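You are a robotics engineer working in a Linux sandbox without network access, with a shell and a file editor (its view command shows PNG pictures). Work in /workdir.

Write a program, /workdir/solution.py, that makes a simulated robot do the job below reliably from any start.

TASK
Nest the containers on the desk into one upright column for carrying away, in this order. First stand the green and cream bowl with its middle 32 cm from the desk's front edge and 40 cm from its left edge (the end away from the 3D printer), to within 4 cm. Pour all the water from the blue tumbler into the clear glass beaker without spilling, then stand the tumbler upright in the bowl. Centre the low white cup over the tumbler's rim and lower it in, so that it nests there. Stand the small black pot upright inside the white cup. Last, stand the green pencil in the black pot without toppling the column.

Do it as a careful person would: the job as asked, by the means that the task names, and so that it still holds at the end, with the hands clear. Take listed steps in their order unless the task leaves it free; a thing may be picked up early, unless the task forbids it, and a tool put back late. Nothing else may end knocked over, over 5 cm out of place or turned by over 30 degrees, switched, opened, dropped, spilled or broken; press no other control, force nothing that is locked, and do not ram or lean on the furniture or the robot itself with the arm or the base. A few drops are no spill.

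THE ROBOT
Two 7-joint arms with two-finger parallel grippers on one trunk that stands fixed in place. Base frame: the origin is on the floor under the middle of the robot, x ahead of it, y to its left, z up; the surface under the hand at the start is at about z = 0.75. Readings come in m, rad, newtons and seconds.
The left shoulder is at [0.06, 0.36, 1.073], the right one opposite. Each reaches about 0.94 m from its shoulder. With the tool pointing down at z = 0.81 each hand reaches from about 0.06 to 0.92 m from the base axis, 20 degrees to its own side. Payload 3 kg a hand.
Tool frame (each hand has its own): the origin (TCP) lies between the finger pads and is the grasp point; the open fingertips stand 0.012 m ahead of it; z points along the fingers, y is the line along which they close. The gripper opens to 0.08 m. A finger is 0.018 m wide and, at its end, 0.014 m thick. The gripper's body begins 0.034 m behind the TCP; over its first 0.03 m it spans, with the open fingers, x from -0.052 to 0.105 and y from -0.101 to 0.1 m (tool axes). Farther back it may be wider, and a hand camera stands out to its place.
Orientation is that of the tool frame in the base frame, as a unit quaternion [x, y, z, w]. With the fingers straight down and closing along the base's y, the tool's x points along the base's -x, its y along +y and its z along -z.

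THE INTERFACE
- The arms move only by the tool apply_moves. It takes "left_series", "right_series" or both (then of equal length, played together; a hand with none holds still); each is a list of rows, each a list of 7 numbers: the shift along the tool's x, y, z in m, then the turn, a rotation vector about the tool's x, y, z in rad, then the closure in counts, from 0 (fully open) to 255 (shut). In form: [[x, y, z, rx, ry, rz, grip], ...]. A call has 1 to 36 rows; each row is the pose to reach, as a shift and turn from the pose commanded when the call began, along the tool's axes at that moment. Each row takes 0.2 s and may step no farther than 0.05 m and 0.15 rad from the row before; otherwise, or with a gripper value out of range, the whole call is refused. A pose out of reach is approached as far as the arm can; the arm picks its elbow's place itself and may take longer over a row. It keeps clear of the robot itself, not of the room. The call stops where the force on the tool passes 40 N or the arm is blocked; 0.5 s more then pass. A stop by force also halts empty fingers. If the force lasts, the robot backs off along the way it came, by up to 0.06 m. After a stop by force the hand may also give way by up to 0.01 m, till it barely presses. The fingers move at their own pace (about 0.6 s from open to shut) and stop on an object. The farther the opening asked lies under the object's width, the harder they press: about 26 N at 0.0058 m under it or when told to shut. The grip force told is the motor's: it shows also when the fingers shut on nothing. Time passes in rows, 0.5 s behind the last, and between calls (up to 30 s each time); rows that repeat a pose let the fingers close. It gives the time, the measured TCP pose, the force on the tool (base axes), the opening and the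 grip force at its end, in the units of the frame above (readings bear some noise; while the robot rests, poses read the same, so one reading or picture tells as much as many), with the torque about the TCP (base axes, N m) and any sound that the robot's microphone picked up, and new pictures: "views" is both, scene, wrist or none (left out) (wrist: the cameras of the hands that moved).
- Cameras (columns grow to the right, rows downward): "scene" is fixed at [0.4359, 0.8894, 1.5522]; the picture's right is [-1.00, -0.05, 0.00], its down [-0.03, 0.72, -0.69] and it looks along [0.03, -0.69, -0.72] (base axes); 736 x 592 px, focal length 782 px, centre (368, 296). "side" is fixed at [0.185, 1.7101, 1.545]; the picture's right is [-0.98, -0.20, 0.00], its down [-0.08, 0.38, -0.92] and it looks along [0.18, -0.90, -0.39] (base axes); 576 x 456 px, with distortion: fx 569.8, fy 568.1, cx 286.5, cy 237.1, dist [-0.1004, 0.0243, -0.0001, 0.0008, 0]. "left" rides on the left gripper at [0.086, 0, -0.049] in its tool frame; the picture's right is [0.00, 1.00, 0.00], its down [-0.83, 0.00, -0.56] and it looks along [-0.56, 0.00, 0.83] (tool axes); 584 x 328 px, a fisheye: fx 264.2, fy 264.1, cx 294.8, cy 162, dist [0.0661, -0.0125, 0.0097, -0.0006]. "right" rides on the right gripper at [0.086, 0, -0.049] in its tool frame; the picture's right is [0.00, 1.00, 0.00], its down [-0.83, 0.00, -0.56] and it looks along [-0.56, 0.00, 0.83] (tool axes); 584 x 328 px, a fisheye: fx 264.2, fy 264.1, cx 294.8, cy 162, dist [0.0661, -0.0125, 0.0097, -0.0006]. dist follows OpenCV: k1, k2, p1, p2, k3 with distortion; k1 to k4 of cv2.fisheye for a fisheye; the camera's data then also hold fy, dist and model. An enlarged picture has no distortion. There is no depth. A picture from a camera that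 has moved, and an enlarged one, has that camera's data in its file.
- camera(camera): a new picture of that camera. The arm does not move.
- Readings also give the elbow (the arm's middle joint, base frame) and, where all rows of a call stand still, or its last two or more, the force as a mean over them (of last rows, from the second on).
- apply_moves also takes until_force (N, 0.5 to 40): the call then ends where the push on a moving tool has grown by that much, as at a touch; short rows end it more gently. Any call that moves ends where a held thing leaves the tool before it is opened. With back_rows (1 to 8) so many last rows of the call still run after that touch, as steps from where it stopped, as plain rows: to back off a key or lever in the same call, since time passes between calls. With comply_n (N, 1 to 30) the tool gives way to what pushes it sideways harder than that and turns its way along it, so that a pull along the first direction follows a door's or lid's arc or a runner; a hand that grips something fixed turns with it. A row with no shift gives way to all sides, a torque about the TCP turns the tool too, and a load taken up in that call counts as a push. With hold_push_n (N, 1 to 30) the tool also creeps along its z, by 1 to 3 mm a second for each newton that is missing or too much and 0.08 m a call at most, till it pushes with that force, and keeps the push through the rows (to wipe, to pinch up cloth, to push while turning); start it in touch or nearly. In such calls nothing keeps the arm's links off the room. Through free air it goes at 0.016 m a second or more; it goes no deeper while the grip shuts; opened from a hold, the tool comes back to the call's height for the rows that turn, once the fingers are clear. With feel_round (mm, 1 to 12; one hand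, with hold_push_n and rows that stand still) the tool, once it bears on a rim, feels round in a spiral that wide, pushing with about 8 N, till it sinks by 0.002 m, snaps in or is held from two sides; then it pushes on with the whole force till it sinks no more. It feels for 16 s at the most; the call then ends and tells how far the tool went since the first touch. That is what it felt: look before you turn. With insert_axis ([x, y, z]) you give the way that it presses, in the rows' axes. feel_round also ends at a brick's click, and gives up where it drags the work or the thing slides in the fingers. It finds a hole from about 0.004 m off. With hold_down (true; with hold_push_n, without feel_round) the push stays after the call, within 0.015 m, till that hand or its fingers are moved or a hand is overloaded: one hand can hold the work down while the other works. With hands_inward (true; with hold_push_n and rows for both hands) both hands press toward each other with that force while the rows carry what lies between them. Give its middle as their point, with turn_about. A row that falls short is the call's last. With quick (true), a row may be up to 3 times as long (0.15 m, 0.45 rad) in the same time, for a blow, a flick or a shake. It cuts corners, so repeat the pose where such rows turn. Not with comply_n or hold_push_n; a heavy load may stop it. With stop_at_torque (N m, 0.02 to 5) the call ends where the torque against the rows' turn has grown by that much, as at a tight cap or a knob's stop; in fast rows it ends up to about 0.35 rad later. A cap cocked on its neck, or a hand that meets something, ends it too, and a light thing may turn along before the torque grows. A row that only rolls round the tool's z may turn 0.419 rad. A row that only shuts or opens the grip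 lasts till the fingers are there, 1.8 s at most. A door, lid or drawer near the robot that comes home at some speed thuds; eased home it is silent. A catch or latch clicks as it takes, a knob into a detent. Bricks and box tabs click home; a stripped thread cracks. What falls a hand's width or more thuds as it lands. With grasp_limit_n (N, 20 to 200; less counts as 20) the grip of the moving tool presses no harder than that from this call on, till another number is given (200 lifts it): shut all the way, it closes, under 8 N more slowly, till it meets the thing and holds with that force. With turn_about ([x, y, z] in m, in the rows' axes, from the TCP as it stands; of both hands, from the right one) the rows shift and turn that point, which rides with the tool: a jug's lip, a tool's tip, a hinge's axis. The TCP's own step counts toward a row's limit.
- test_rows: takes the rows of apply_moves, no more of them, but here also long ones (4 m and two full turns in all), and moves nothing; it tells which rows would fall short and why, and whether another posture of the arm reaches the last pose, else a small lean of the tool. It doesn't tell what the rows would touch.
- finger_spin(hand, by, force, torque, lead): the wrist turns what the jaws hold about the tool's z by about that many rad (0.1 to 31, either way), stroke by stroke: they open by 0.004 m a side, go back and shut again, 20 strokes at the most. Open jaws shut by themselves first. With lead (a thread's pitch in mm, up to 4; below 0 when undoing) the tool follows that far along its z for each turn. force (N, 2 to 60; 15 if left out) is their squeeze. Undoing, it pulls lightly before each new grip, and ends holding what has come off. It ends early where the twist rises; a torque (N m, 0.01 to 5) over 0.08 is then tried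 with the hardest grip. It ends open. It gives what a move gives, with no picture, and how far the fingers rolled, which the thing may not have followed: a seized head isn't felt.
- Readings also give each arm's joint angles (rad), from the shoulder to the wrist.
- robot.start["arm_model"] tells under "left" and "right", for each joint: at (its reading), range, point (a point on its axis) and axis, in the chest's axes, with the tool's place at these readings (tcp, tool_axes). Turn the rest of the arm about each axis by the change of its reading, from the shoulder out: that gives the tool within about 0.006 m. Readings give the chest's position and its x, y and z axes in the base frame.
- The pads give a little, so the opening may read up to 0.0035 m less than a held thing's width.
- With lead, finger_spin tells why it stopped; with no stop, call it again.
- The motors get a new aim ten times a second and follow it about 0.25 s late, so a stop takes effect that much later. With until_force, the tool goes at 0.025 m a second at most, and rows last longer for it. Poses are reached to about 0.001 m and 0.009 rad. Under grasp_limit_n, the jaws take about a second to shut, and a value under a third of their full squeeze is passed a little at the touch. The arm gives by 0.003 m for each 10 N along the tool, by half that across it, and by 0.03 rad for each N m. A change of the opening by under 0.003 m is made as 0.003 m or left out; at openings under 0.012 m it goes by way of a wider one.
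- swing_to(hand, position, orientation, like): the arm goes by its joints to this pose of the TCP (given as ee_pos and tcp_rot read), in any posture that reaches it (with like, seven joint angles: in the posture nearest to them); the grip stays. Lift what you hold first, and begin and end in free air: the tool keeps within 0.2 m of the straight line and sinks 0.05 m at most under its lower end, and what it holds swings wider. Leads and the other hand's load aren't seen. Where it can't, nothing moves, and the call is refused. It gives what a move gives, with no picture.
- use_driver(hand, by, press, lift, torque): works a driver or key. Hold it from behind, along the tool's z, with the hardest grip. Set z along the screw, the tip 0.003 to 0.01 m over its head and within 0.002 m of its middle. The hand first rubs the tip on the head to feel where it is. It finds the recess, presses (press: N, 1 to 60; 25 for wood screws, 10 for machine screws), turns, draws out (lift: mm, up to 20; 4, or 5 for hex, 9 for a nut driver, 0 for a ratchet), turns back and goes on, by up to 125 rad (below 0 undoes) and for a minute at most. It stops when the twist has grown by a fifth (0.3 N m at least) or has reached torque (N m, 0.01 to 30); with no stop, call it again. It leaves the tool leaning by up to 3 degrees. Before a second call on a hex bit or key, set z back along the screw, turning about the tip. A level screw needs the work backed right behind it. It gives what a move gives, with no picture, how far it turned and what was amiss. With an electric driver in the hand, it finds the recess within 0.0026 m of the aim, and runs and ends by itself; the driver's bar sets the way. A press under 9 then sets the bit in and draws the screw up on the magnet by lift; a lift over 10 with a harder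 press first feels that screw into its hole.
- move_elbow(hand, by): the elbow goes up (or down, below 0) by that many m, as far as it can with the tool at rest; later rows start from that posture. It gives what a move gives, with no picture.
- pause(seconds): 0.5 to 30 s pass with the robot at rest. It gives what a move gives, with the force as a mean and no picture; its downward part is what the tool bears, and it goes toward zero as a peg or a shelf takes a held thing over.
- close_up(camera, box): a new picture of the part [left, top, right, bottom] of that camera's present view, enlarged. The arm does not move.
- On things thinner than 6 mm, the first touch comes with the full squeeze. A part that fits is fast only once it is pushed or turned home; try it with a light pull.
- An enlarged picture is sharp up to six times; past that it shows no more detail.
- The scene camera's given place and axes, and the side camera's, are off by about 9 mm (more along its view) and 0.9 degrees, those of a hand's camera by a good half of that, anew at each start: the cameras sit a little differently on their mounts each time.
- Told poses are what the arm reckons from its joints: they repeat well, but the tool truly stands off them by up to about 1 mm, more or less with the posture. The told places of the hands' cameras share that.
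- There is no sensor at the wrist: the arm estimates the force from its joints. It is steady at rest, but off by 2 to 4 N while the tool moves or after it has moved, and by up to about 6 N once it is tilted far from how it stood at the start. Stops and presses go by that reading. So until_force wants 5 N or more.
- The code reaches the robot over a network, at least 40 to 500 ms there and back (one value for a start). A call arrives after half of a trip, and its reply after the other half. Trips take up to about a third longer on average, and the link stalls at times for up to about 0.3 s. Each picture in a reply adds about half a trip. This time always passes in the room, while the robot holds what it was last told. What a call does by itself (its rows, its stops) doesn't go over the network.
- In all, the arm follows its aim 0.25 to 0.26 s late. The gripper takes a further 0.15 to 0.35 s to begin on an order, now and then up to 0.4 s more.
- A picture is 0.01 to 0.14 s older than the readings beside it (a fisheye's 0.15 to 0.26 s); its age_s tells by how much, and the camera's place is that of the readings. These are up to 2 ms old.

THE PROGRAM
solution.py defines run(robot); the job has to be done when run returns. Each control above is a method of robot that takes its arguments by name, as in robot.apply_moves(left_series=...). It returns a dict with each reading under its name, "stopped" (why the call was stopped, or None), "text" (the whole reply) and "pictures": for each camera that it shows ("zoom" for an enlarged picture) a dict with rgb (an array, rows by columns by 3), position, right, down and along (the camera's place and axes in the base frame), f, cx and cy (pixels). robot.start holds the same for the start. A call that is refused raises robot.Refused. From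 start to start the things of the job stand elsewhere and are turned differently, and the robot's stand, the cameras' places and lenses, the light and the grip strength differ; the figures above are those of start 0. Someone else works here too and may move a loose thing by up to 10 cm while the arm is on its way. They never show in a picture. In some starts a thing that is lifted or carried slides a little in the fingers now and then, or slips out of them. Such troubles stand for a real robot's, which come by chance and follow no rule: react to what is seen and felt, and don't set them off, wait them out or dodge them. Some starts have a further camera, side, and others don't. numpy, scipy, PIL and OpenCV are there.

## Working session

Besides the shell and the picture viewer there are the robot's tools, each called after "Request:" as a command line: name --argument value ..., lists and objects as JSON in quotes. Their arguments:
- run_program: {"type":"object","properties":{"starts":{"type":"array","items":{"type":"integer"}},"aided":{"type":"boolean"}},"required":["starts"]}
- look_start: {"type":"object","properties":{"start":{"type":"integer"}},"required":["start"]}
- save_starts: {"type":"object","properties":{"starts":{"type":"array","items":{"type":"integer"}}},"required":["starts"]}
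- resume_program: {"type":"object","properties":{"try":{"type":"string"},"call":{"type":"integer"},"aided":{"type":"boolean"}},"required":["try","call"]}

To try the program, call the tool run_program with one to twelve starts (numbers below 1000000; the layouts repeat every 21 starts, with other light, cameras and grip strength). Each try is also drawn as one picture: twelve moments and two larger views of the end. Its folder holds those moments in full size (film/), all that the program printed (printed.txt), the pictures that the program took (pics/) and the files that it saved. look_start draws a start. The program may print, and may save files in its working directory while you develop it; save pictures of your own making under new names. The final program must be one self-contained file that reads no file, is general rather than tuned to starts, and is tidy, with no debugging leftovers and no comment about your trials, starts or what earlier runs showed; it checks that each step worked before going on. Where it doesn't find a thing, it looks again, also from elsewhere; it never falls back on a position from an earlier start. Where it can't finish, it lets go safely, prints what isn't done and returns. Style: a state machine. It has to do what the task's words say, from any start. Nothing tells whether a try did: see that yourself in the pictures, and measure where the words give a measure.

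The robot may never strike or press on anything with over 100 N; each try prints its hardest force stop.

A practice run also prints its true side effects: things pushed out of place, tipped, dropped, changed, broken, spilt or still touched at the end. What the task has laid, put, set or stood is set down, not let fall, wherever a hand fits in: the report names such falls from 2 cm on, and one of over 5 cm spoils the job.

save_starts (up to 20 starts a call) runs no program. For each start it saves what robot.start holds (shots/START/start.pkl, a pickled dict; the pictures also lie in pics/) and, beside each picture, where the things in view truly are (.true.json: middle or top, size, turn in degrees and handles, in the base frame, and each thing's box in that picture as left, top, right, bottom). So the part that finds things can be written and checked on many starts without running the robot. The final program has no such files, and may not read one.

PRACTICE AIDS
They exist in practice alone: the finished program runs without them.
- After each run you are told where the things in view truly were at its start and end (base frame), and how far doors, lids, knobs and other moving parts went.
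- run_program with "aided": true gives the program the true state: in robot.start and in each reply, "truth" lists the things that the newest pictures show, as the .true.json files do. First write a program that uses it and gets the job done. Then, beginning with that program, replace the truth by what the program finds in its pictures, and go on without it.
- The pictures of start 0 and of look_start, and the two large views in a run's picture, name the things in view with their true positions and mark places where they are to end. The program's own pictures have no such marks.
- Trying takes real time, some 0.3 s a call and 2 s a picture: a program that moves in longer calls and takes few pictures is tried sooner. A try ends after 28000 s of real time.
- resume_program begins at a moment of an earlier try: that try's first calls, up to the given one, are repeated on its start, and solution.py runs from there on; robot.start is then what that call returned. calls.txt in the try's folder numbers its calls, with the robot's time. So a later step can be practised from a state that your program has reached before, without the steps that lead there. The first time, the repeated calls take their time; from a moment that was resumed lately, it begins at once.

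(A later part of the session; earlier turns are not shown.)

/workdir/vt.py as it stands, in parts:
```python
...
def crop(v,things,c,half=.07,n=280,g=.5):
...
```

Request:
run_program --starts '[6006,6007,6008,6009,6010,6011,6012,6013,6014,6015,6016,6017]'

```text
start 6006: the program ran to its end; ended at 298 s after 150 calls; force stops 0; side effects: none; picture: runs/032_start6006/film.png
truly, at the start (base frame, m): bowl middle [0.789, 0.045, 0.783], turned 177.0 degrees; black desk top top [0.65, 0.12, 0.75], turned -90.0 degrees; water tumbler middle [0.421, 0.335, 0.798], turned 41.0 degrees; lab beaker middle [0.735, 0.394, 0.797], turned 110.0 degrees; bowl top [0.789, 0.045, 0.754], turned 177.0 degrees; desiccant cup middle [0.691, -0.171, 0.773], turned 67.0 degrees; printed pot middle [0.497, 0.116, 0.779], turned -82.0 degrees; silica cup top [0.691, -0.171, 0.754], turned 67.0 degrees; pencil middle [0.577, -0.124, 0.754], turned -108.0 degrees; tool stand top [0.497, 0.116, 0.754], turned -82.0 degrees; print head lead middle [0.616, -0.309, 1.046]; pennant key tag middle [0.508, 0.408, 0.753], turned -137.0 degrees; pennant key tag middle [0.6, 0.387, 0.753], turned -142.0 degrees; spray button middle [0.578, -0.19, 0.858], slid to -0.0 (shut 0.0, open 0.004); head end stop middle [0.605, -0.332, 0.942], slid to -0.0 (shut 0.0, open 0.002); filament middle [0.606, -0.474, 1.144]
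truly, at the end (base frame, m): bowl middle [0.67, 0.102, 0.783], turned 174.0 degrees; black desk top top [0.65, 0.12, 0.75], turned -90.0 degrees; water tumbler middle [0.67, 0.1, 0.802], turned -33.0 degrees; lab beaker middle [0.735, 0.394, 0.797], turned 110.0 degrees; bowl top [0.67, 0.102, 0.754], turned 174.0 degrees; desiccant cup middle [0.671, 0.1, 0.825], turned 70.0 degrees; printed pot middle [0.668, 0.102, 0.836], turned -81.0 degrees; silica cup top [0.671, 0.1, 0.807], turned 70.0 degrees; pencil middle [0.664, 0.114, 0.869], turned -56.0 degrees; tool stand top [0.668, 0.101, 0.811], turned -81.0 degrees; filament middle [0.606, -0.474, 1.144]; home key middle [0.471, -0.627, 0.803], slid to -0.0 (shut 0.0, open 0.002); file key middle [0.471, -0.659, 0.803], slid to -0.0 (shut 0.0, open 0.002); print key middle [0.489, -0.627, 0.811], slid to -0.0 (shut 0.0, open 0.002); preheat key middle [0.489, -0.659, 0.811], slid to -0.0 (shut 0.0, open 0.002)
truly, parts that move: spray button slides from 0 (shut) to 4 (open) mm: -0 at the start, -0 to -0 on the way, -0 at the end; head end stop slides from 0 (shut) to 2 (open) mm: -0 at the start, -0 to -0 on the way, -0 at the end; right box flap turns from 0 (shut) to 255 (open) degrees: 246 at the start, 246 to 246 on the way, 246 at the end; home key slides from 0 (shut) to 2 (open) mm: -0 at the start, -0 to -0 on the way, -0 at the end; file key slides from 0 (shut) to 2 (open) mm: -0 at the start, -0 to -0 on the way, -0 at the end; print key slides from 0 (shut) to 2 (open) mm: -0 at the start, -0 to -0 on the way, -0 at the end; preheat key slides from 0 (shut) to 2 (open) mm: -0 at the start, -0 to -0 on the way, -0 at the end; print head slides from 0 (shut) to 170 (open) mm: 0 at the start, 0 to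 0 on the way, 0 at the end
SURVEY
PLACE_BOWL
POUR
STAND_TUMBLER
NEST_CUP
STAND_POT
STAND_PENCIL
INSPECT
DONE
The column stands.

start 6007: the program ran to its end; ended at 320 s after 160 calls; force stops 0; side effects: none; picture: runs/032_start6007/film.png
truly, at the start (base frame, m): bowl middle [0.701, -0.179, 0.783], turned -1.0 degrees; black desk top top [0.65, 0.02, 0.75], turned -90.0 degrees; water tumbler middle [0.437, 0.123, 0.798], turned 118.0 degrees; lab beaker middle [0.419, 0.248, 0.797], turned 30.0 degrees; bowl top [0.701, -0.179, 0.754], turned -1.0 degrees; desiccant cup middle [0.634, 0.007, 0.773], turned -75.0 degrees; printed pot middle [0.582, 0.132, 0.779], turned 163.0 degrees; silica cup top [0.634, 0.007, 0.754], turned -75.0 degrees; pencil middle [0.577, -0.224, 0.754], turned -108.0 degrees; tool stand top [0.582, 0.132, 0.754], turned 163.0 degrees; print head lead middle [0.615, -0.409, 1.046]; spray button middle [0.578, -0.29, 0.858], slid to -0.0 (shut 0.0, open 0.004); gantry end stop middle [0.663, -0.374, 0.886], slid to -0.0 (shut 0.0, open 0.002); gantry lead middle [0.761, -0.369, 0.896]; print head middle [0.588, -0.478, 0.925], slid to 0.0 (shut 0.0, open 0.17); filament middle [0.606, -0.574, 1.144]
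truly, at the end (base frame, m): bowl middle [0.674, 0.002, 0.783], turned -26.0 degrees; black desk top top [0.65, 0.02, 0.75], turned -90.0 degrees; water tumbler middle [0.673, 0.002, 0.802], turned 72.0 degrees; lab beaker middle [0.419, 0.248, 0.797], turned 30.0 degrees; bowl top [0.674, 0.002, 0.754], turned -26.0 degrees; desiccant cup middle [0.674, 0.002, 0.831], turned -77.0 degrees; printed pot middle [0.674, 0.003, 0.842], turned 162.0 degrees; silica cup top [0.674, 0.002, 0.812], turned -77.0 degrees; pencil middle [0.668, -0.008, 0.879], turned 67.0 degrees; tool stand top [0.675, 0.003, 0.817], turned 162.0 degrees; filament middle [0.606, -0.574, 1.144]; taped box flap middle [0.523, 0.737, 0.878], turned to 238.0 degrees (shut 0.0, open 255.0); home key middle [0.471, -0.727, 0.803], slid to -0.0 (shut 0.0, open 0.002); print head lead middle [0.615, -0.409, 1.046]; print head middle [0.588, -0.478, 0.925], slid to 0.0 (shut 0.0, open 0.17); print key middle [0.489, -0.727, 0.811], slid to -0.0 (shut 0.0, open 0.002)
truly, parts that move: spray button slides from 0 (shut) to 4 (open) mm: -0 at the start, -0 to -0 on the way, -0 at the end; gantry end stop slides from 0 (shut) to 2 (open) mm: -0 at the start, -0 to -0 on the way, -0 at the end; print head slides from 0 (shut) to 170 (open) mm: 0 at the start, 0 to 0 on the way, 0 at the end; right box flap turns from 0 (shut) to 255 (open) degrees: 246 at the start, 246 to 246 on the way, 246 at the end; home key slides from 0 (shut) to 2 (open) mm: -0 at the start, -0 to -0 on the way, -0 at the end; taped box flap turns from 0 (shut) to 255 (open) degrees: 238 at the start, 238 to 238 on the way, 238 at the end; print key slides from 0 (shut) to 2 (open) mm: -0 at the start, -0 to -0 on the way, -0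 at the end; printer power switch turns from -12 (shut) to 12 (open) degrees: -12 at the start, -12 to -12 on the way, -12 at the end
SURVEY
PLACE_BOWL
MAKE_ROOM
PLACE_BOWL
POUR
STAND_TUMBLER
NEST_CUP
STAND_POT
STAND_PENCIL
INSPECT
DONE
The column stands.

start 6008: the program ran to its end; ended at 312 s after 146 calls; force stops 0; side effects: none; picture: runs/032_start6008/film.png
truly, at the start (base frame, m): bowl middle [0.727, -0.036, 0.783], turned -82.0 degrees; black desk top top [0.6, 0.07, 0.75], turned -90.0 degrees; water tumbler middle [0.446, 0.091, 0.798], turned 107.0 degrees; lab beaker middle [0.785, 0.144, 0.797], turned -119.0 degrees; bowl top [0.727, -0.036, 0.754], turned -82.0 degrees; desiccant cup middle [0.548, -0.034, 0.773], turned -66.0 degrees; printed pot middle [0.474, 0.173, 0.779], turned -90.0 degrees; silica cup top [0.548, -0.034, 0.754], turned -66.0 degrees; pencil middle [0.527, -0.174, 0.754], turned -108.0 degrees; tool stand top [0.474, 0.173, 0.754], turned -90.0 degrees; print head lead middle [0.566, -0.359, 1.046]; filament middle [0.556, -0.524, 1.144]; spray button middle [0.528, -0.24, 0.858], slid to -0.0 (shut 0.0, open 0.004); gantry end stop middle [0.613, -0.324, 0.886], slid to -0.0 (shut 0.0, open 0.002); print head middle [0.538, -0.428, 0.925], slid to 0.0 (shut 0.0, open 0.17); printer gantry middle [0.589, -0.458, 0.941], slid to -0.0 (shut 0.0, open 0.2)
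truly, at the end (base frame, m): bowl middle [0.632, 0.062, 0.783], turned -110.0 degrees; black desk top top [0.6, 0.07, 0.75], turned -90.0 degrees; water tumbler middle [0.633, 0.062, 0.802], turned 109.0 degrees; lab beaker middle [0.785, 0.144, 0.797], turned -119.0 degrees; bowl top [0.632, 0.062, 0.754], turned -110.0 degrees; desiccant cup middle [0.633, 0.061, 0.825], turned -71.0 degrees; printed pot middle [0.635, 0.062, 0.835], turned -92.0 degrees; silica cup top [0.633, 0.061, 0.806], turned -71.0 degrees; pencil middle [0.629, 0.073, 0.868], turned -70.0 degrees; tool stand top [0.635, 0.062, 0.81], turned -92.0 degrees; filament middle [0.556, -0.524, 1.144]; taped box flap middle [0.473, 0.787, 0.878], turned to 238.0 degrees (shut 0.0, open 255.0); home key middle [0.421, -0.677, 0.803], slid to -0.0 (shut 0.0, open 0.002); print key middle [0.439, -0.677, 0.811], slid to -0.0 (shut 0.0, open 0.002); file key middle [0.421, -0.709, 0.803], slid to -0.0 (shut 0.0, open 0.002); preheat key middle [0.439, -0.709, 0.811], slid to -0.0 (shut 0.0, open 0.002)
truly, parts that move: spray button slides from 0 (shut) to 4 (open) mm: -0 at the start, -0 to -0 on the way, -0 at the end; gantry end stop slides from 0 (shut) to 2 (open) mm: -0 at the start, -0 to -0 on the way, -0 at the end; print head slides from 0 (shut) to 170 (open) mm: 0 at the start, 0 to 0 on the way, 0 at the end; printer gantry slides from 0 (shut) to 200 (open) mm: -0 at the start, -0 to -0 on the way, -0 at the end; home key slides from 0 (shut) to 2 (open) mm: -0 at the start, -0 to -0 on the way, -0 at the end; print key slides from 0 (shut) to 2 (open) mm: -0 at the start, -0 to -0 on the way, -0 at the end; file key slides from 0 (shut) to 2 (open) mm: -0 at the start, -0 to -0 on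 the way, -0 at the end; preheat key slides from 0 (shut) to 2 (open) mm: -0 at the start, -0 to -0 on the way, -0 at the end
SURVEY
PLACE_BOWL
POUR
STAND_TUMBLER
NEST_CUP
STAND_POT
STAND_PENCIL
INSPECT
DONE
The column stands.

start 6009: the program ran to its end; ended at 311 s after 160 calls; force stops 0; side effects: none; picture: runs/032_start6009/film.png
truly, at the start (base frame, m): bowl middle [0.752, 0.015, 0.783], turned 14.0 degrees; black desk top top [0.6, 0.12, 0.75], turned -90.0 degrees; water tumbler middle [0.349, 0.006, 0.798], turned -7.0 degrees; lab beaker middle [0.448, 0.095, 0.797], turned 78.0 degrees; bowl top [0.752, 0.015, 0.754], turned 14.0 degrees; desiccant cup middle [0.592, 0.094, 0.773], turned -179.0 degrees; printed pot middle [0.415, 0.27, 0.779], turned -150.0 degrees; silica cup top [0.592, 0.094, 0.754], turned -179.0 degrees; pencil middle [0.527, -0.124, 0.754], turned -108.0 degrees; tool stand top [0.415, 0.27, 0.754], turned -150.0 degrees; print head lead middle [0.566, -0.309, 1.046]; gantry lead middle [0.711, -0.269, 0.896]; gantry end stop middle [0.613, -0.274, 0.886], slid to -0.0 (shut 0.0, open 0.002); head end stop middle [0.555, -0.332, 0.942], slid to -0.0 (shut 0.0, open 0.002); spray button middle [0.528, -0.19, 0.858], slid to -0.0 (shut 0.0, open 0.004); parts bin middle [0.913, -0.062, 1.262], turned -90.0 degrees
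truly, at the end (base frame, m): bowl middle [0.618, 0.102, 0.783], turned -2.0 degrees; black desk top top [0.6, 0.12, 0.75], turned -90.0 degrees; water tumbler middle [0.616, 0.102, 0.802], turned -7.0 degrees; lab beaker middle [0.448, 0.095, 0.797], turned 78.0 degrees; bowl top [0.618, 0.102, 0.754], turned -2.0 degrees; desiccant cup middle [0.616, 0.102, 0.832], turned 179.0 degrees; printed pot middle [0.618, 0.104, 0.842], turned -150.0 degrees; silica cup top [0.617, 0.102, 0.813], turned 179.0 degrees; pencil middle [0.607, 0.097, 0.874], turned 29.0 degrees; tool stand top [0.618, 0.103, 0.817], turned -150.0 degrees; filament middle [0.556, -0.474, 1.144]; home key middle [0.421, -0.627, 0.803], slid to -0.0 (shut 0.0, open 0.002); print key middle [0.439, -0.627, 0.811], slid to -0.0 (shut 0.0, open 0.002); file key middle [0.421, -0.659, 0.803], slid to -0.0 (shut 0.0, open 0.002); preheat key middle [0.439, -0.659, 0.811], slid to -0.0 (shut 0.0, open 0.002); taped box flap middle [0.473, 0.837, 0.878], turned to 238.0 degrees (shut 0.0, open 255.0)
truly, parts that move: gantry end stop slides from 0 (shut) to 2 (open) mm: -0 at the start, -0 to -0 on the way, -0 at the end; head end stop slides from 0 (shut) to 2 (open) mm: -0 at the start, -0 to -0 on the way, -0 at the end; spray button slides from 0 (shut) to 4 (open) mm: -0 at the start, -0 to -0 on the way, -0 at the end; home key slides from 0 (shut) to 2 (open) mm: -0 at the start, -0 to -0 on the way, -0 at the end; file key slides from 0 (shut) to 2 (open) mm: -0 at the start, -0 to -0 on the way, -0 at the end; preheat key slides from 0 (shut) to 2 (open) mm: -0 at the start, -0 to -0 on the way, -0 at the end; taped box flap turns from 0 (shut) to 255 (open) degrees: 238 at the start, 238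 to 238 on the way, 238 at the end; print head slides from 0 (shut) to 170 (open) mm: 0 at the start, 0 to 0 on the way, 0 at the end
SURVEY
PLACE_BOWL
MAKE_ROOM
PLACE_BOWL
POUR
STAND_TUMBLER
NEST_CUP
STAND_POT
STAND_PENCIL
INSPECT
DONE
The column stands.

start 6010: the program ran to its end; ended at 323 s after 151 calls; force stops 0; side effects: none; picture: runs/032_start6010/film.png
truly, at the start (base frame, m): bowl middle [0.727, -0.209, 0.783], turned -102.0 degrees; black desk top top [0.65, 0.02, 0.75], turned -90.0 degrees; water tumbler middle [0.395, 0.185, 0.798], turned 90.0 degrees; lab beaker middle [0.863, 0.068, 0.797], turned 88.0 degrees; bowl top [0.727, -0.209, 0.754], turned -102.0 degrees; desiccant cup middle [0.401, 0.051, 0.773], turned 126.0 degrees; printed pot middle [0.443, -0.11, 0.779], turned 129.0 degrees; silica cup top [0.401, 0.051, 0.754], turned 126.0 degrees; pencil middle [0.577, -0.224, 0.754], turned -108.0 degrees; tool stand top [0.443, -0.11, 0.754], turned 129.0 degrees; print head lead middle [0.615, -0.409, 1.046]; spray button middle [0.578, -0.29, 0.858], slid to -0.0 (shut 0.0, open 0.004); gantry end stop middle [0.663, -0.374, 0.886], slid to -0.0 (shut 0.0, open 0.002); tape roll middle [0.941, 0.176, 1.262], turned -90.0 degrees; print head middle [0.588, -0.478, 0.925], slid to 0.0 (shut 0.0, open 0.17); filament middle [0.606, -0.574, 1.144]
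truly, at the end (base frame, m): bowl middle [0.669, 0.0, 0.783], turned -92.0 degrees; black desk top top [0.65, 0.02, 0.75], turned -90.0 degrees; water tumbler middle [0.669, 0.0, 0.802], turned -15.0 degrees; lab beaker middle [0.863, 0.068, 0.797], turned 88.0 degrees; bowl top [0.669, 0.0, 0.754], turned -92.0 degrees; desiccant cup middle [0.669, 0.0, 0.834], turned 127.0 degrees; printed pot middle [0.672, 0.001, 0.844], turned 134.0 degrees; silica cup top [0.669, 0.0, 0.815], turned 127.0 degrees; pencil middle [0.667, 0.012, 0.877], turned -81.0 degrees; tool stand top [0.672, 0.001, 0.819], turned 134.0 degrees; filament middle [0.606, -0.574, 1.144]; taped box flap middle [0.523, 0.737, 0.878], turned to 238.0 degrees (shut 0.0, open 255.0); home key middle [0.471, -0.727, 0.803], slid to -0.0 (shut 0.0, open 0.002); print head lead middle [0.615, -0.409, 1.046]; print head middle [0.588, -0.478, 0.925], slid to 0.0 (shut 0.0, open 0.17)
truly, parts that move: spray button slides from 0 (shut) to 4 (open) mm: -0 at the start, -0 to -0 on the way, -0 at the end; gantry end stop slides from 0 (shut) to 2 (open) mm: -0 at the start, -0 to -0 on the way, -0 at the end; print head slides from 0 (shut) to 170 (open) mm: 0 at the start, 0 to 0 on the way, 0 at the end; home key slides from 0 (shut) to 2 (open) mm: -0 at the start, -0 to -0 on the way, -0 at the end; right box flap turns from 0 (shut) to 255 (open) degrees: 246 at the start, 246 to 246 on the way, 246 at the end; taped box flap turns from 0 (shut) to 255 (open) degrees: 238 at the start, 238 to 238 on the way, 238 at the end; print key slides from 0 (shut) to 2 (open) mm: -0 at the start, -0 to -0 on the way, -0 at the end; printer power switch turns from -12 (shut) to 12 (open) degrees: -12 at the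 start, -12 to -12 on the way, -12 at the end
SURVEY
PLACE_BOWL
POUR
STAND_TUMBLER
NEST_CUP
STAND_POT
STAND_PENCIL
INSPECT
DONE
The column stands.

start 6011: the program ran to its end; ended at 359 s after 147 calls; force stops 0; side effects: none; picture: runs/032_start6011/film.png
truly, at the start (base frame, m): bowl middle [0.662, -0.063, 0.783], turned 81.0 degrees; black desk top top [0.6, 0.07, 0.75], turned -90.0 degrees; water tumbler middle [0.577, 0.214, 0.798], turned 13.0 degrees; lab beaker middle [0.784, 0.106, 0.797], turned -78.0 degrees; bowl top [0.662, -0.063, 0.754], turned 81.0 degrees; desiccant cup middle [0.508, 0.003, 0.773], turned -22.0 degrees; printed pot middle [0.494, 0.136, 0.779], turned 177.0 degrees; silica cup top [0.508, 0.003, 0.754], turned -22.0 degrees; pencil middle [0.527, -0.174, 0.754], turned -108.0 degrees; tool stand top [0.494, 0.136, 0.754], turned 177.0 degrees; print head lead middle [0.566, -0.359, 1.046]; head end stop middle [0.555, -0.382, 0.942], slid to -0.0 (shut 0.0, open 0.002); parts bin middle [0.913, -0.112, 1.262], turned -90.0 degrees; gantry lead middle [0.711, -0.319, 0.896]; gantry end stop middle [0.613, -0.324, 0.886], slid to -0.0 (shut 0.0, open 0.002); filament middle [0.556, -0.524, 1.144]
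truly, at the end (base frame, m): bowl middle [0.634, 0.049, 0.783], turned 112.0 degrees; black desk top top [0.6, 0.07, 0.75], turned -90.0 degrees; water tumbler middle [0.634, 0.05, 0.802], turned -31.0 degrees; lab beaker middle [0.784, 0.106, 0.797], turned -78.0 degrees; bowl top [0.634, 0.049, 0.754], turned 112.0 degrees; desiccant cup middle [0.634, 0.05, 0.832], turned -24.0 degrees; printed pot middle [0.636, 0.048, 0.843], turned -180.0 degrees; silica cup top [0.634, 0.05, 0.814], turned -24.0 degrees; pencil middle [0.629, 0.036, 0.874], turned 60.0 degrees; tool stand top [0.636, 0.049, 0.818], turned -180.0 degrees; filament middle [0.556, -0.524, 1.144]; taped box flap middle [0.473, 0.787, 0.878], turned to 238.0 degrees (shut 0.0, open 255.0); home key middle [0.421, -0.677, 0.803], slid to -0.0 (shut 0.0, open 0.002); print key middle [0.439, -0.677, 0.811], slid to -0.0 (shut 0.0, open 0.002); file key middle [0.421, -0.709, 0.803], slid to -0.0 (shut 0.0, open 0.002); preheat key middle [0.439, -0.709, 0.811], slid to -0.0 (shut 0.0, open 0.002)
truly, parts that move: head end stop slides from 0 (shut) to 2 (open) mm: -0 at the start, -0 to -0 on the way, -0 at the end; gantry end stop slides from 0 (shut) to 2 (open) mm: -0 at the start, -0 to -0 on the way, -0 at the end; home key slides from 0 (shut) to 2 (open) mm: -0 at the start, -0 to -0 on the way, -0 at the end; print key slides from 0 (shut) to 2 (open) mm: -0 at the start, -0 to -0 on the way, -0 at the end; file key slides from 0 (shut) to 2 (open) mm: -0 at the start, -0 to -0 on the way, -0 at the end; taped box flap turns from 0 (shut) to 255 (open) degrees: 238 at the start, 238 to 238 on the way, 238 at the end; preheat key slides from 0 (shut) to 2 (open) mm: -0 at the start, -0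 to -0 on the way, -0 at the end; spray button slides from 0 (shut) to 4 (open) mm: -0 at the start, -0 to -0 on the way, -0 at the end
SURVEY
PLACE_BOWL
POUR
STAND_TUMBLER
NEST_CUP
STAND_POT
STAND_PENCIL
INSPECT
DONE
The column stands.

start 6012: the program ran to its end; ended at 297 s after 141 calls; force stops 0; side effects: none; picture: runs/032_start6012/film.png
truly, at the start (base frame, m): bowl middle [0.825, -0.088, 0.783], turned -90.0 degrees; black desk top top [0.7, 0.07, 0.75], turned -90.0 degrees; water tumbler middle [0.452, 0.11, 0.798], turned 101.0 degrees; lab beaker middle [0.488, 0.269, 0.797], turned -19.0 degrees; bowl top [0.825, -0.088, 0.754], turned -90.0 degrees; desiccant cup middle [0.497, -0.24, 0.773], turned -8.0 degrees; printed pot middle [0.584, 0.023, 0.779], turned 94.0 degrees; silica cup top [0.497, -0.24, 0.754], turned -8.0 degrees; pencil middle [0.627, -0.174, 0.754], turned -108.0 degrees; tool stand top [0.584, 0.023, 0.754], turned 94.0 degrees; print head lead middle [0.666, -0.359, 1.046]; filament middle [0.656, -0.524, 1.144]; print head middle [0.638, -0.428, 0.925], slid to 0.0 (shut 0.0, open 0.17); spray button middle [0.628, -0.24, 0.858], slid to -0.0 (shut 0.0, open 0.004); gantry end stop middle [0.713, -0.324, 0.886], slid to -0.0 (shut 0.0, open 0.002); printer gantry middle [0.689, -0.458, 0.941], slid to -0.0 (shut 0.0, open 0.2)
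truly, at the end (base frame, m): bowl middle [0.717, 0.046, 0.783], turned -94.0 degrees; black desk top top [0.7, 0.07, 0.75], turned -90.0 degrees; water tumbler middle [0.716, 0.044, 0.802], turned 57.0 degrees; lab beaker middle [0.488, 0.269, 0.797], turned -19.0 degrees; bowl top [0.717, 0.046, 0.754], turned -94.0 degrees; desiccant cup middle [0.716, 0.044, 0.834], turned -9.0 degrees; printed pot middle [0.716, 0.046, 0.844], turned 94.0 degrees; silica cup top [0.716, 0.044, 0.815], turned -9.0 degrees; pencil middle [0.714, 0.06, 0.877], turned -74.0 degrees; tool stand top [0.716, 0.046, 0.819], turned 94.0 degrees; filament middle [0.656, -0.524, 1.144]
truly, parts that move: print head slides from 0 (shut) to 170 (open) mm: 0 at the start, 0 to 0 on the way, 0 at the end; spray button slides from 0 (shut) to 4 (open) mm: -0 at the start, -0 to -0 on the way, -0 at the end; gantry end stop slides from 0 (shut) to 2 (open) mm: -0 at the start, -0 to -0 on the way, -0 at the end; printer gantry slides from 0 (shut) to 200 (open) mm: -0 at the start, -0 to -0 on the way, -0 at the end; head end stop slides from 0 (shut) to 2 (open) mm: -0 at the start, -0 to -0 on the way, -0 at the end; printer power switch turns from -12 (shut) to 12 (open) degrees: -12 at the start, -12 to -12 on the way, -12 at the end
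SURVEY
PLACE_BOWL
POUR
STAND_TUMBLER
NEST_CUP
STAND_POT
STAND_PENCIL
INSPECT
DONE
The column stands.

start 6013: the program ran to its end; ended at 311 s after 146 calls; force stops 0; side effects: none; picture: runs/032_start6013/film.png
truly, at the start (base frame, m): bowl middle [0.753, -0.072, 0.783], turned -65.0 degrees; black desk top top [0.65, 0.02, 0.75], turned -90.0 degrees; water tumbler middle [0.423, 0.146, 0.798], turned -158.0 degrees; lab beaker middle [0.688, 0.318, 0.797], turned -150.0 degrees; bowl top [0.753, -0.072, 0.754], turned -65.0 degrees; desiccant cup middle [0.492, -0.027, 0.773], turned -115.0 degrees; printed pot middle [0.478, -0.291, 0.779], turned 152.0 degrees; silica cup top [0.492, -0.027, 0.754], turned -115.0 degrees; pencil middle [0.577, -0.224, 0.754], turned -108.0 degrees; tool stand top [0.478, -0.291, 0.754], turned 152.0 degrees; print head lead middle [0.616, -0.409, 1.046]; head end stop middle [0.605, -0.431, 0.942], slid to -0.0 (shut 0.0, open 0.002); filament middle [0.606, -0.574, 1.144]; print head middle [0.588, -0.478, 0.925], slid to 0.0 (shut 0.0, open 0.17); spray button middle [0.578, -0.29, 0.858], slid to -0.0 (shut 0.0, open 0.004); gantry end stop middle [0.663, -0.374, 0.886], slid to -0.0 (shut 0.0, open 0.002)
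truly, at the end (base frame, m): bowl middle [0.675, 0.001, 0.783], turned -62.0 degrees; black desk top top [0.65, 0.02, 0.75], turned -90.0 degrees; water tumbler middle [0.678, 0.001, 0.802], turned 158.0 degrees; lab beaker middle [0.688, 0.318, 0.797], turned -150.0 degrees; bowl top [0.675, 0.001, 0.754], turned -62.0 degrees; desiccant cup middle [0.678, 0.001, 0.834], turned -111.0 degrees; printed pot middle [0.677, 0.002, 0.844], turned 154.0 degrees; silica cup top [0.678, 0.001, 0.815], turned -111.0 degrees; pencil middle [0.675, 0.015, 0.876], turned -85.0 degrees; tool stand top [0.677, 0.002, 0.819], turned 154.0 degrees; filament middle [0.606, -0.574, 1.144]; taped box flap middle [0.523, 0.737, 0.878], turned to 238.0 degrees (shut 0.0, open 255.0); print head lead middle [0.616, -0.409, 1.046]; home key middle [0.471, -0.727, 0.803], slid to -0.0 (shut 0.0, open 0.002); print head middle [0.588, -0.478, 0.925], slid to 0.0 (shut 0.0, open 0.17)
truly, parts that move: head end stop slides from 0 (shut) to 2 (open) mm: -0 at the start, -0 to -0 on the way, -0 at the end; print head slides from 0 (shut) to 170 (open) mm: 0 at the start, 0 to 0 on the way, 0 at the end; spray button slides from 0 (shut) to 4 (open) mm: -0 at the start, -0 to -0 on the way, -0 at the end; gantry end stop slides from 0 (shut) to 2 (open) mm: -0 at the start, -0 to -0 on the way, -0 at the end; home key slides from 0 (shut) to 2 (open) mm: -0 at the start, -0 to -0 on the way, -0 at the end; right box flap turns from 0 (shut) to 255 (open) degrees: 246 at the start, 246 to 246 on the way, 246 at the end; taped box flap turns from 0 (shut) to 255 (open) degrees: 238 at the start, 238 to 238 on the way, 238 at the end; print key slides from 0 (shut) to 2 (open) mm: -0 at the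 start, -0 to -0 on the way, -0 at the end
SURVEY
PLACE_BOWL
POUR
STAND_TUMBLER
NEST_CUP
STAND_POT
STAND_PENCIL
INSPECT
DONE
The column stands.

start 6014: the program ran to its end; ended at 302 s after 143 calls; force stops 0; side effects: none; picture: runs/032_start6014/film.png
truly, at the start (base frame, m): bowl middle [0.827, -0.093, 0.783], turned 25.0 degrees; black desk top top [0.7, 0.12, 0.75], turned -90.0 degrees; water tumbler middle [0.513, 0.314, 0.798], turned 15.0 degrees; lab beaker middle [0.77, 0.448, 0.797], turned 128.0 degrees; bowl top [0.827, -0.093, 0.754], turned 25.0 degrees; desiccant cup middle [0.636, 0.207, 0.773], turned -82.0 degrees; printed pot middle [0.508, 0.205, 0.779], turned 97.0 degrees; silica cup top [0.636, 0.207, 0.754], turned -82.0 degrees; pencil middle [0.627, -0.124, 0.754], turned -108.0 degrees; tool stand top [0.508, 0.205, 0.754], turned 97.0 degrees; print head lead middle [0.666, -0.309, 1.046]; spray button middle [0.628, -0.19, 0.858], slid to -0.0 (shut 0.0, open 0.004); gantry end stop middle [0.713, -0.274, 0.886], slid to -0.0 (shut 0.0, open 0.002); spray bottle middle [0.628, -0.19, 0.798], turned -142.0 degrees; gantry lead middle [0.811, -0.269, 0.896]; print head middle [0.638, -0.378, 0.925], slid to 0.0 (shut 0.0, open 0.17)
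truly, at the end (base frame, m): bowl middle [0.72, 0.102, 0.783], turned 59.0 degrees; black desk top top [0.7, 0.12, 0.75], turned -90.0 degrees; water tumbler middle [0.722, 0.1, 0.802], turned -30.0 degrees; lab beaker middle [0.77, 0.448, 0.797], turned 128.0 degrees; bowl top [0.72, 0.102, 0.754], turned 59.0 degrees; desiccant cup middle [0.723, 0.1, 0.825], turned -81.0 degrees; printed pot middle [0.723, 0.101, 0.836], turned 97.0 degrees; silica cup top [0.723, 0.099, 0.807], turned -81.0 degrees; pencil middle [0.719, 0.09, 0.869], turned 82.0 degrees; tool stand top [0.723, 0.1, 0.811], turned 97.0 degrees; filament middle [0.656, -0.474, 1.144]
truly, parts that move: spray button slides from 0 (shut) to 4 (open) mm: -0 at the start, -0 to -0 on the way, -0 at the end; gantry end stop slides from 0 (shut) to 2 (open) mm: -0 at the start, -0 to -0 on the way, -0 at the end; print head slides from 0 (shut) to 170 (open) mm: 0 at the start, 0 to 0 on the way, 0 at the end; head end stop slides from 0 (shut) to 2 (open) mm: -0 at the start, -0 to -0 on the way, -0 at the end; printer power switch turns from -12 (shut) to 12 (open) degrees: -12 at the start, -12 to -12 on the way, -12 at the end; right box flap turns from 0 (shut) to 255 (open) degrees: 246 at the start, 246 to 246 on the way, 246 at the end
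SURVEY
PLACE_BOWL
POUR
STAND_TUMBLER
NEST_CUP
STAND_POT
STAND_PENCIL
INSPECT
DONE
The column stands.

start 6015: the program ran to its end; ended at 308 s after 145 calls; force stops 0; side effects: none; picture: runs/032_start6015/film.png
truly, at the start (base frame, m): bowl middle [0.798, 0.058, 0.783], turned -149.0 degrees; black desk top top [0.7, 0.12, 0.75], turned -90.0 degrees; water tumbler middle [0.506, 0.285, 0.798], turned 118.0 degrees; lab beaker middle [0.751, 0.39, 0.797], turned 119.0 degrees; bowl top [0.798, 0.058, 0.754], turned -149.0 degrees; desiccant cup middle [0.533, 0.006, 0.773], turned 110.0 degrees; printed pot middle [0.438, 0.192, 0.779], turned 80.0 degrees; silica cup top [0.533, 0.006, 0.754], turned 110.0 degrees; pencil middle [0.627, -0.124, 0.754], turned -108.0 degrees; tool stand top [0.438, 0.192, 0.754], turned 80.0 degrees; print head lead middle [0.666, -0.309, 1.046]; spray button middle [0.628, -0.19, 0.858], slid to -0.0 (shut 0.0, open 0.004); gantry end stop middle [0.713, -0.274, 0.886], slid to -0.0 (shut 0.0, open 0.002); spray bottle middle [0.628, -0.19, 0.798], turned -142.0 degrees; sticky note middle [0.461, -0.085, 0.754], its own corners [[0.421, -0.05, 0.753], [0.427, -0.125, 0.753], [0.502, -0.119, 0.754], [0.496, -0.044, 0.754]], 100% lying open; sticky note pad middle [0.461, -0.085, 0.751], turned -85.0 degrees
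truly, at the end (base frame, m): bowl middle [0.722, 0.102, 0.783], turned -162.0 degrees; black desk top top [0.7, 0.12, 0.75], turned -90.0 degrees; water tumbler middle [0.723, 0.102, 0.802], turned 88.0 degrees; lab beaker middle [0.751, 0.39, 0.797], turned 119.0 degrees; bowl top [0.722, 0.102, 0.754], turned -162.0 degrees; desiccant cup middle [0.723, 0.102, 0.825], turned 114.0 degrees; printed pot middle [0.727, 0.105, 0.836], turned 75.0 degrees; silica cup top [0.724, 0.102, 0.807], turned 114.0 degrees; pencil middle [0.715, 0.102, 0.873], turned 2.0 degrees; tool stand top [0.728, 0.104, 0.811], turned 75.0 degrees; filament middle [0.656, -0.474, 1.144]
truly, parts that move: spray button slides from 0 (shut) to 4 (open) mm: -0 at the start, -0 to -0 on the way, -0 at the end; gantry end stop slides from 0 (shut) to 2 (open) mm: -0 at the start, -0 to -0 on the way, -0 at the end; print head slides from 0 (shut) to 170 (open) mm: 0 at the start, 0 to 0 on the way, 0 at the end; head end stop slides from 0 (shut) to 2 (open) mm: -0 at the start, -0 to -0 on the way, -0 at the end; printer power switch turns from -12 (shut) to 12 (open) degrees: -12 at the start, -12 to -12 on the way, -12 at the end
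SURVEY
PLACE_BOWL
POUR
STAND_TUMBLER
NEST_CUP
STAND_POT
STAND_PENCIL
INSPECT
DONE
The column stands.

start 6016: the program ran to its end; ended at 298 s after 146 calls; force stops 0; side effects: none; picture: runs/032_start6016/film.png
truly, at the start (base frame, m): bowl middle [0.754, -0.069, 0.783], turned -120.0 degrees; black desk top top [0.6, 0.07, 0.75], turned -90.0 degrees; water tumbler middle [0.411, 0.025, 0.798], turned -89.0 degrees; lab beaker middle [0.664, 0.364, 0.797], turned -78.0 degrees; bowl top [0.754, -0.069, 0.754], turned -120.0 degrees; desiccant cup middle [0.545, -0.04, 0.773], turned -149.0 degrees; printed pot middle [0.346, 0.133, 0.779], turned -160.0 degrees; silica cup top [0.545, -0.04, 0.754], turned -149.0 degrees; pencil middle [0.527, -0.174, 0.754], turned -108.0 degrees; tool stand top [0.346, 0.133, 0.754], turned -160.0 degrees; print head lead middle [0.566, -0.359, 1.046]; nut bag middle [0.897, -0.124, 1.252], turned -90.0 degrees; parts bin middle [0.913, -0.112, 1.262], turned -90.0 degrees; gantry lead middle [0.711, -0.319, 0.896]; pin bag middle [0.953, -0.112, 1.272], turned -90.0 degrees; head end stop middle [0.555, -0.382, 0.942], slid to -0.0 (shut 0.0, open 0.002)
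truly, at the end (base frame, m): bowl middle [0.626, 0.057, 0.783], turned -124.0 degrees; black desk top top [0.6, 0.07, 0.75], turned -90.0 degrees; water tumbler middle [0.627, 0.062, 0.802], turned -112.0 degrees; lab beaker middle [0.664, 0.364, 0.797], turned -78.0 degrees; bowl top [0.626, 0.057, 0.754], turned -124.0 degrees; desiccant cup middle [0.627, 0.062, 0.833], turned -150.0 degrees; printed pot middle [0.628, 0.063, 0.844], turned -152.0 degrees; silica cup top [0.627, 0.061, 0.815], turned -150.0 degrees; pencil middle [0.617, 0.057, 0.877], turned 44.0 degrees; tool stand top [0.629, 0.062, 0.819], turned -152.0 degrees; filament middle [0.556, -0.524, 1.144]; taped box flap middle [0.473, 0.787, 0.878], turned to 238.0 degrees (shut 0.0, open 255.0); home key middle [0.421, -0.677, 0.803], slid to -0.0 (shut 0.0, open 0.002); print key middle [0.439, -0.677, 0.811], slid to -0.0 (shut 0.0, open 0.002); file key middle [0.421, -0.709, 0.803], slid to -0.0 (shut 0.0, open 0.002); preheat key middle [0.439, -0.709, 0.811], slid to -0.0 (shut 0.0, open 0.002)
truly, parts that move: head end stop slides from 0 (shut) to 2 (open) mm: -0 at the start, -0 to -0 on the way, -0 at the end; home key slides from 0 (shut) to 2 (open) mm: -0 at the start, -0 to -0 on the way, -0 at the end; print key slides from 0 (shut) to 2 (open) mm: -0 at the start, -0 to -0 on the way, -0 at the end; file key slides from 0 (shut) to 2 (open) mm: -0 at the start, -0 to -0 on the way, -0 at the end; preheat key slides from 0 (shut) to 2 (open) mm: -0 at the start, -0 to -0 on the way, -0 at the end; print head slides from 0 (shut) to 170 (open) mm: 0 at the start, 0 to 0 on the way, 0 at the end; taped box flap turns from 0 (shut) to 255 (open) degrees: 238 at the start, 238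 to 238 on the way, 238 at the end; spray button slides from 0 (shut) to 4 (open) mm: -0 at the start, -0 to -0 on the way, -0 at the end
SURVEY
PLACE_BOWL
POUR
STAND_TUMBLER
NEST_CUP
STAND_POT
STAND_PENCIL
INSPECT
DONE
The column stands.

start 6017: the program ran to its end; ended at 322 s after 146 calls; force stops 0; side effects: none; picture: runs/032_start6017/film.png
truly, at the start (base frame, m): bowl middle [0.762, -0.053, 0.783], turned -90.0 degrees; black desk top top [0.65, 0.12, 0.75], turned -90.0 degrees; water tumbler middle [0.529, 0.166, 0.798], turned 73.0 degrees; lab beaker middle [0.513, 0.292, 0.797], turned 17.0 degrees; bowl top [0.762, -0.053, 0.754], turned -90.0 degrees; desiccant cup middle [0.425, 0.073, 0.773], turned -70.0 degrees; printed pot middle [0.505, -0.129, 0.779], turned 19.0 degrees; silica cup top [0.425, 0.073, 0.754], turned -70.0 degrees; pencil middle [0.577, -0.124, 0.754], turned -108.0 degrees; tool stand top [0.505, -0.129, 0.754], turned 19.0 degrees; print head lead middle [0.616, -0.309, 1.046]; head end stop middle [0.605, -0.331, 0.942], slid to -0.0 (shut 0.0, open 0.002); filament middle [0.606, -0.474, 1.144]; gantry end stop middle [0.663, -0.274, 0.886], slid to -0.0 (shut 0.0, open 0.002); gantry lead middle [0.761, -0.268, 0.896]; print head middle [0.588, -0.378, 0.925], slid to 0.0 (shut 0.0, open 0.17)
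truly, at the end (base frame, m): bowl middle [0.672, 0.095, 0.783], turned -115.0 degrees; black desk top top [0.65, 0.12, 0.75], turned -90.0 degrees; water tumbler middle [0.673, 0.095, 0.802], turned 59.0 degrees; lab beaker middle [0.513, 0.292, 0.797], turned 17.0 degrees; bowl top [0.672, 0.095, 0.754], turned -115.0 degrees; desiccant cup middle [0.673, 0.095, 0.826], turned -70.0 degrees; printed pot middle [0.674, 0.095, 0.836], turned 19.0 degrees; silica cup top [0.673, 0.095, 0.807], turned -70.0 degrees; pencil middle [0.663, 0.089, 0.869], turned 44.0 degrees; tool stand top [0.674, 0.095, 0.811], turned 19.0 degrees; filament middle [0.606, -0.474, 1.144]; home key middle [0.471, -0.627, 0.803], slid to -0.0 (shut 0.0, open 0.002); file key middle [0.471, -0.659, 0.803], slid to -0.0 (shut 0.0, open 0.002); print key middle [0.489, -0.627, 0.811], slid to -0.0 (shut 0.0, open 0.002); preheat key middle [0.489, -0.659, 0.811], slid to -0.0 (shut 0.0, open 0.002)
truly, parts that move: head end stop slides from 0 (shut) to 2 (open) mm: -0 at the start, -0 to -0 on the way, -0 at the end; gantry end stop slides from 0 (shut) to 2 (open) mm: -0 at the start, -0 to -0 on the way, -0 at the end; print head slides from 0 (shut) to 170 (open) mm: 0 at the start, 0 to 0 on the way, 0 at the end; home key slides from 0 (shut) to 2 (open) mm: -0 at the start, -0 to -0 on the way, -0 at the end; file key slides from 0 (shut) to 2 (open) mm: -0 at the start, -0 to -0 on the way, -0 at the end; print key slides from 0 (shut) to 2 (open) mm: -0 at the start, -0 to -0 on the way, -0 at the end; preheat key slides from 0 (shut) to 2 (open) mm: -0 at the start, -0 to -0 on the way, -0 at the end; spray button slides from 0 (shut) to 4 (open) mm: -0 at the start, -0 to -0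 on the way, -0 at the end
SURVEY
PLACE_BOWL
POUR
STAND_TUMBLER
NEST_CUP
STAND_POT
STAND_PENCIL
INSPECT
DONE
The column stands.
```

View /workdir/runs/032_start6007/film.png

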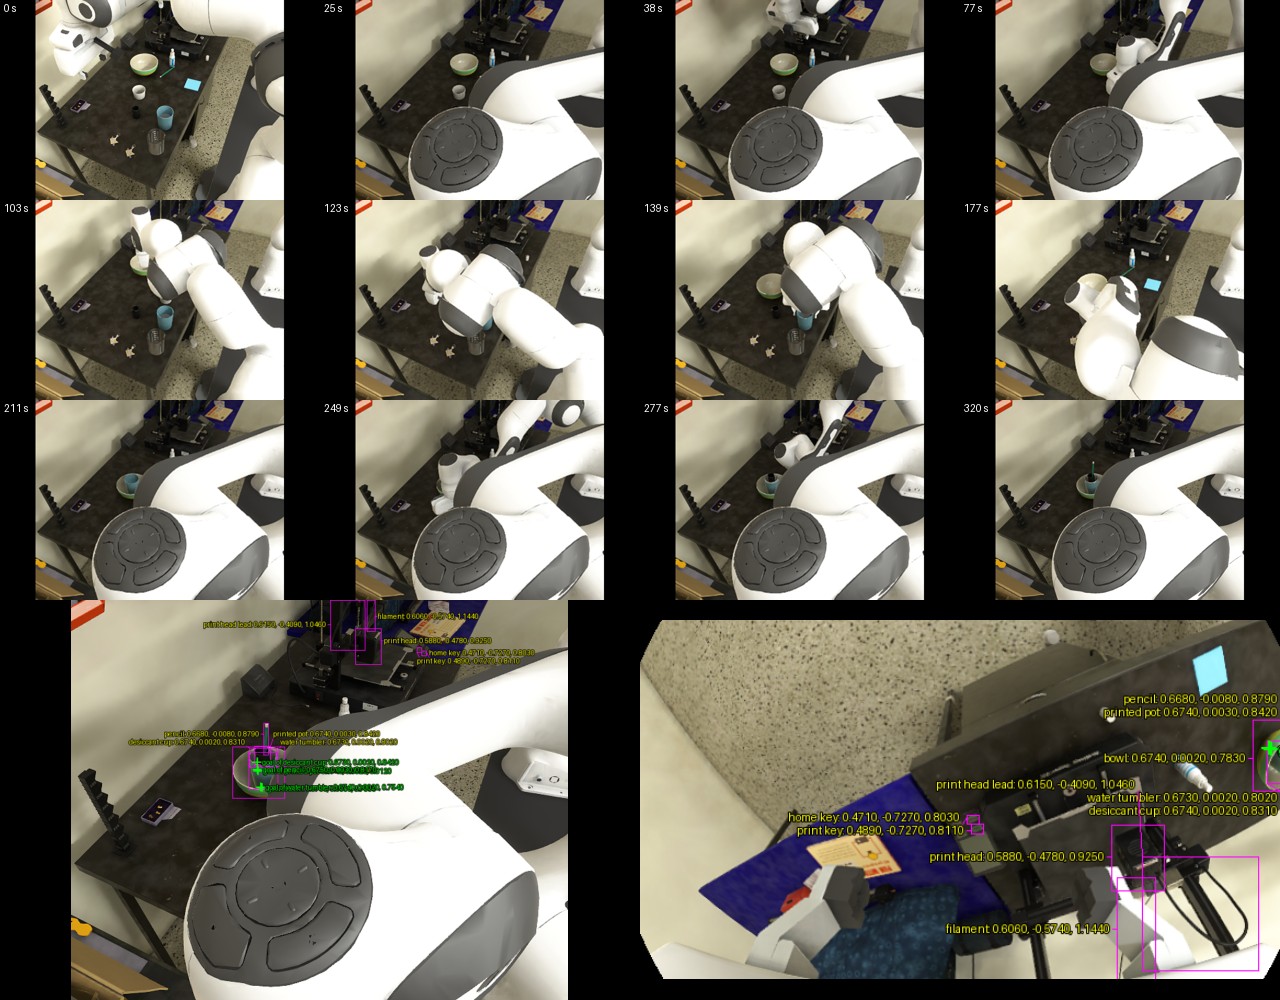

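```bash
cd /workdir && cat last2.py && ls runs/032_start6007 runs/032_start6007/film
```

```text
import sys,glob
from PIL import Image
runs=sys.argv[1:]
W=Image.new('RGB',(2*584,328*len(runs)))
for i,r in enumerate(runs):
    fs=sorted(f for f in glob.glob(f'runs/{r}/pics/*.png') if '/000_' not in f)[-2:]
    for j,f in enumerate(fs):
        im=Image.open(f).convert('RGB').crop((146,60,438,224)).resize((584,328),Image.LANCZOS); W.paste(im,(584*j,328*i))
W.save('o.png')
runs/032_start6007:
calls.txt
film
film.png
pics
printed.txt
solution.py

runs/032_start6007/film:
00_0s.png
01_25s.png
02_38s.png
03_77s.png
04_103s.png
05_123s.png
06_139s.png
07_177s.png
08_211s.png
09_249s.png
10_277s.png
11_320s.png
```

```bash
cd /workdir && cat > ends.py <<'E'
import sys,glob
from PIL import Image,ImageDraw
runs=sorted(glob.glob(sys.argv[1]))
W=Image.new('RGB',(6*240,200*((len(runs)+1)//2)))
for i,r in enumerate(runs):
    fs=sorted(f for f in glob.glob(f'{r}/pics/*.png') if '/000_' not in f)[-3:]
    for j,f in enumerate(fs):
        im=Image.open(f).convert('RGB').crop((202,30,382,180)).resize((240,200),Image.LANCZOS); ImageDraw.Draw(im).text((3,3),r[-6:],fill='yellow'); W.paste(im,(240*(j+3*(i%2)),200*(i//2)))
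W.save('o.png')
E
python ends.py 'runs/032_*'
```

```text
(no output)
```

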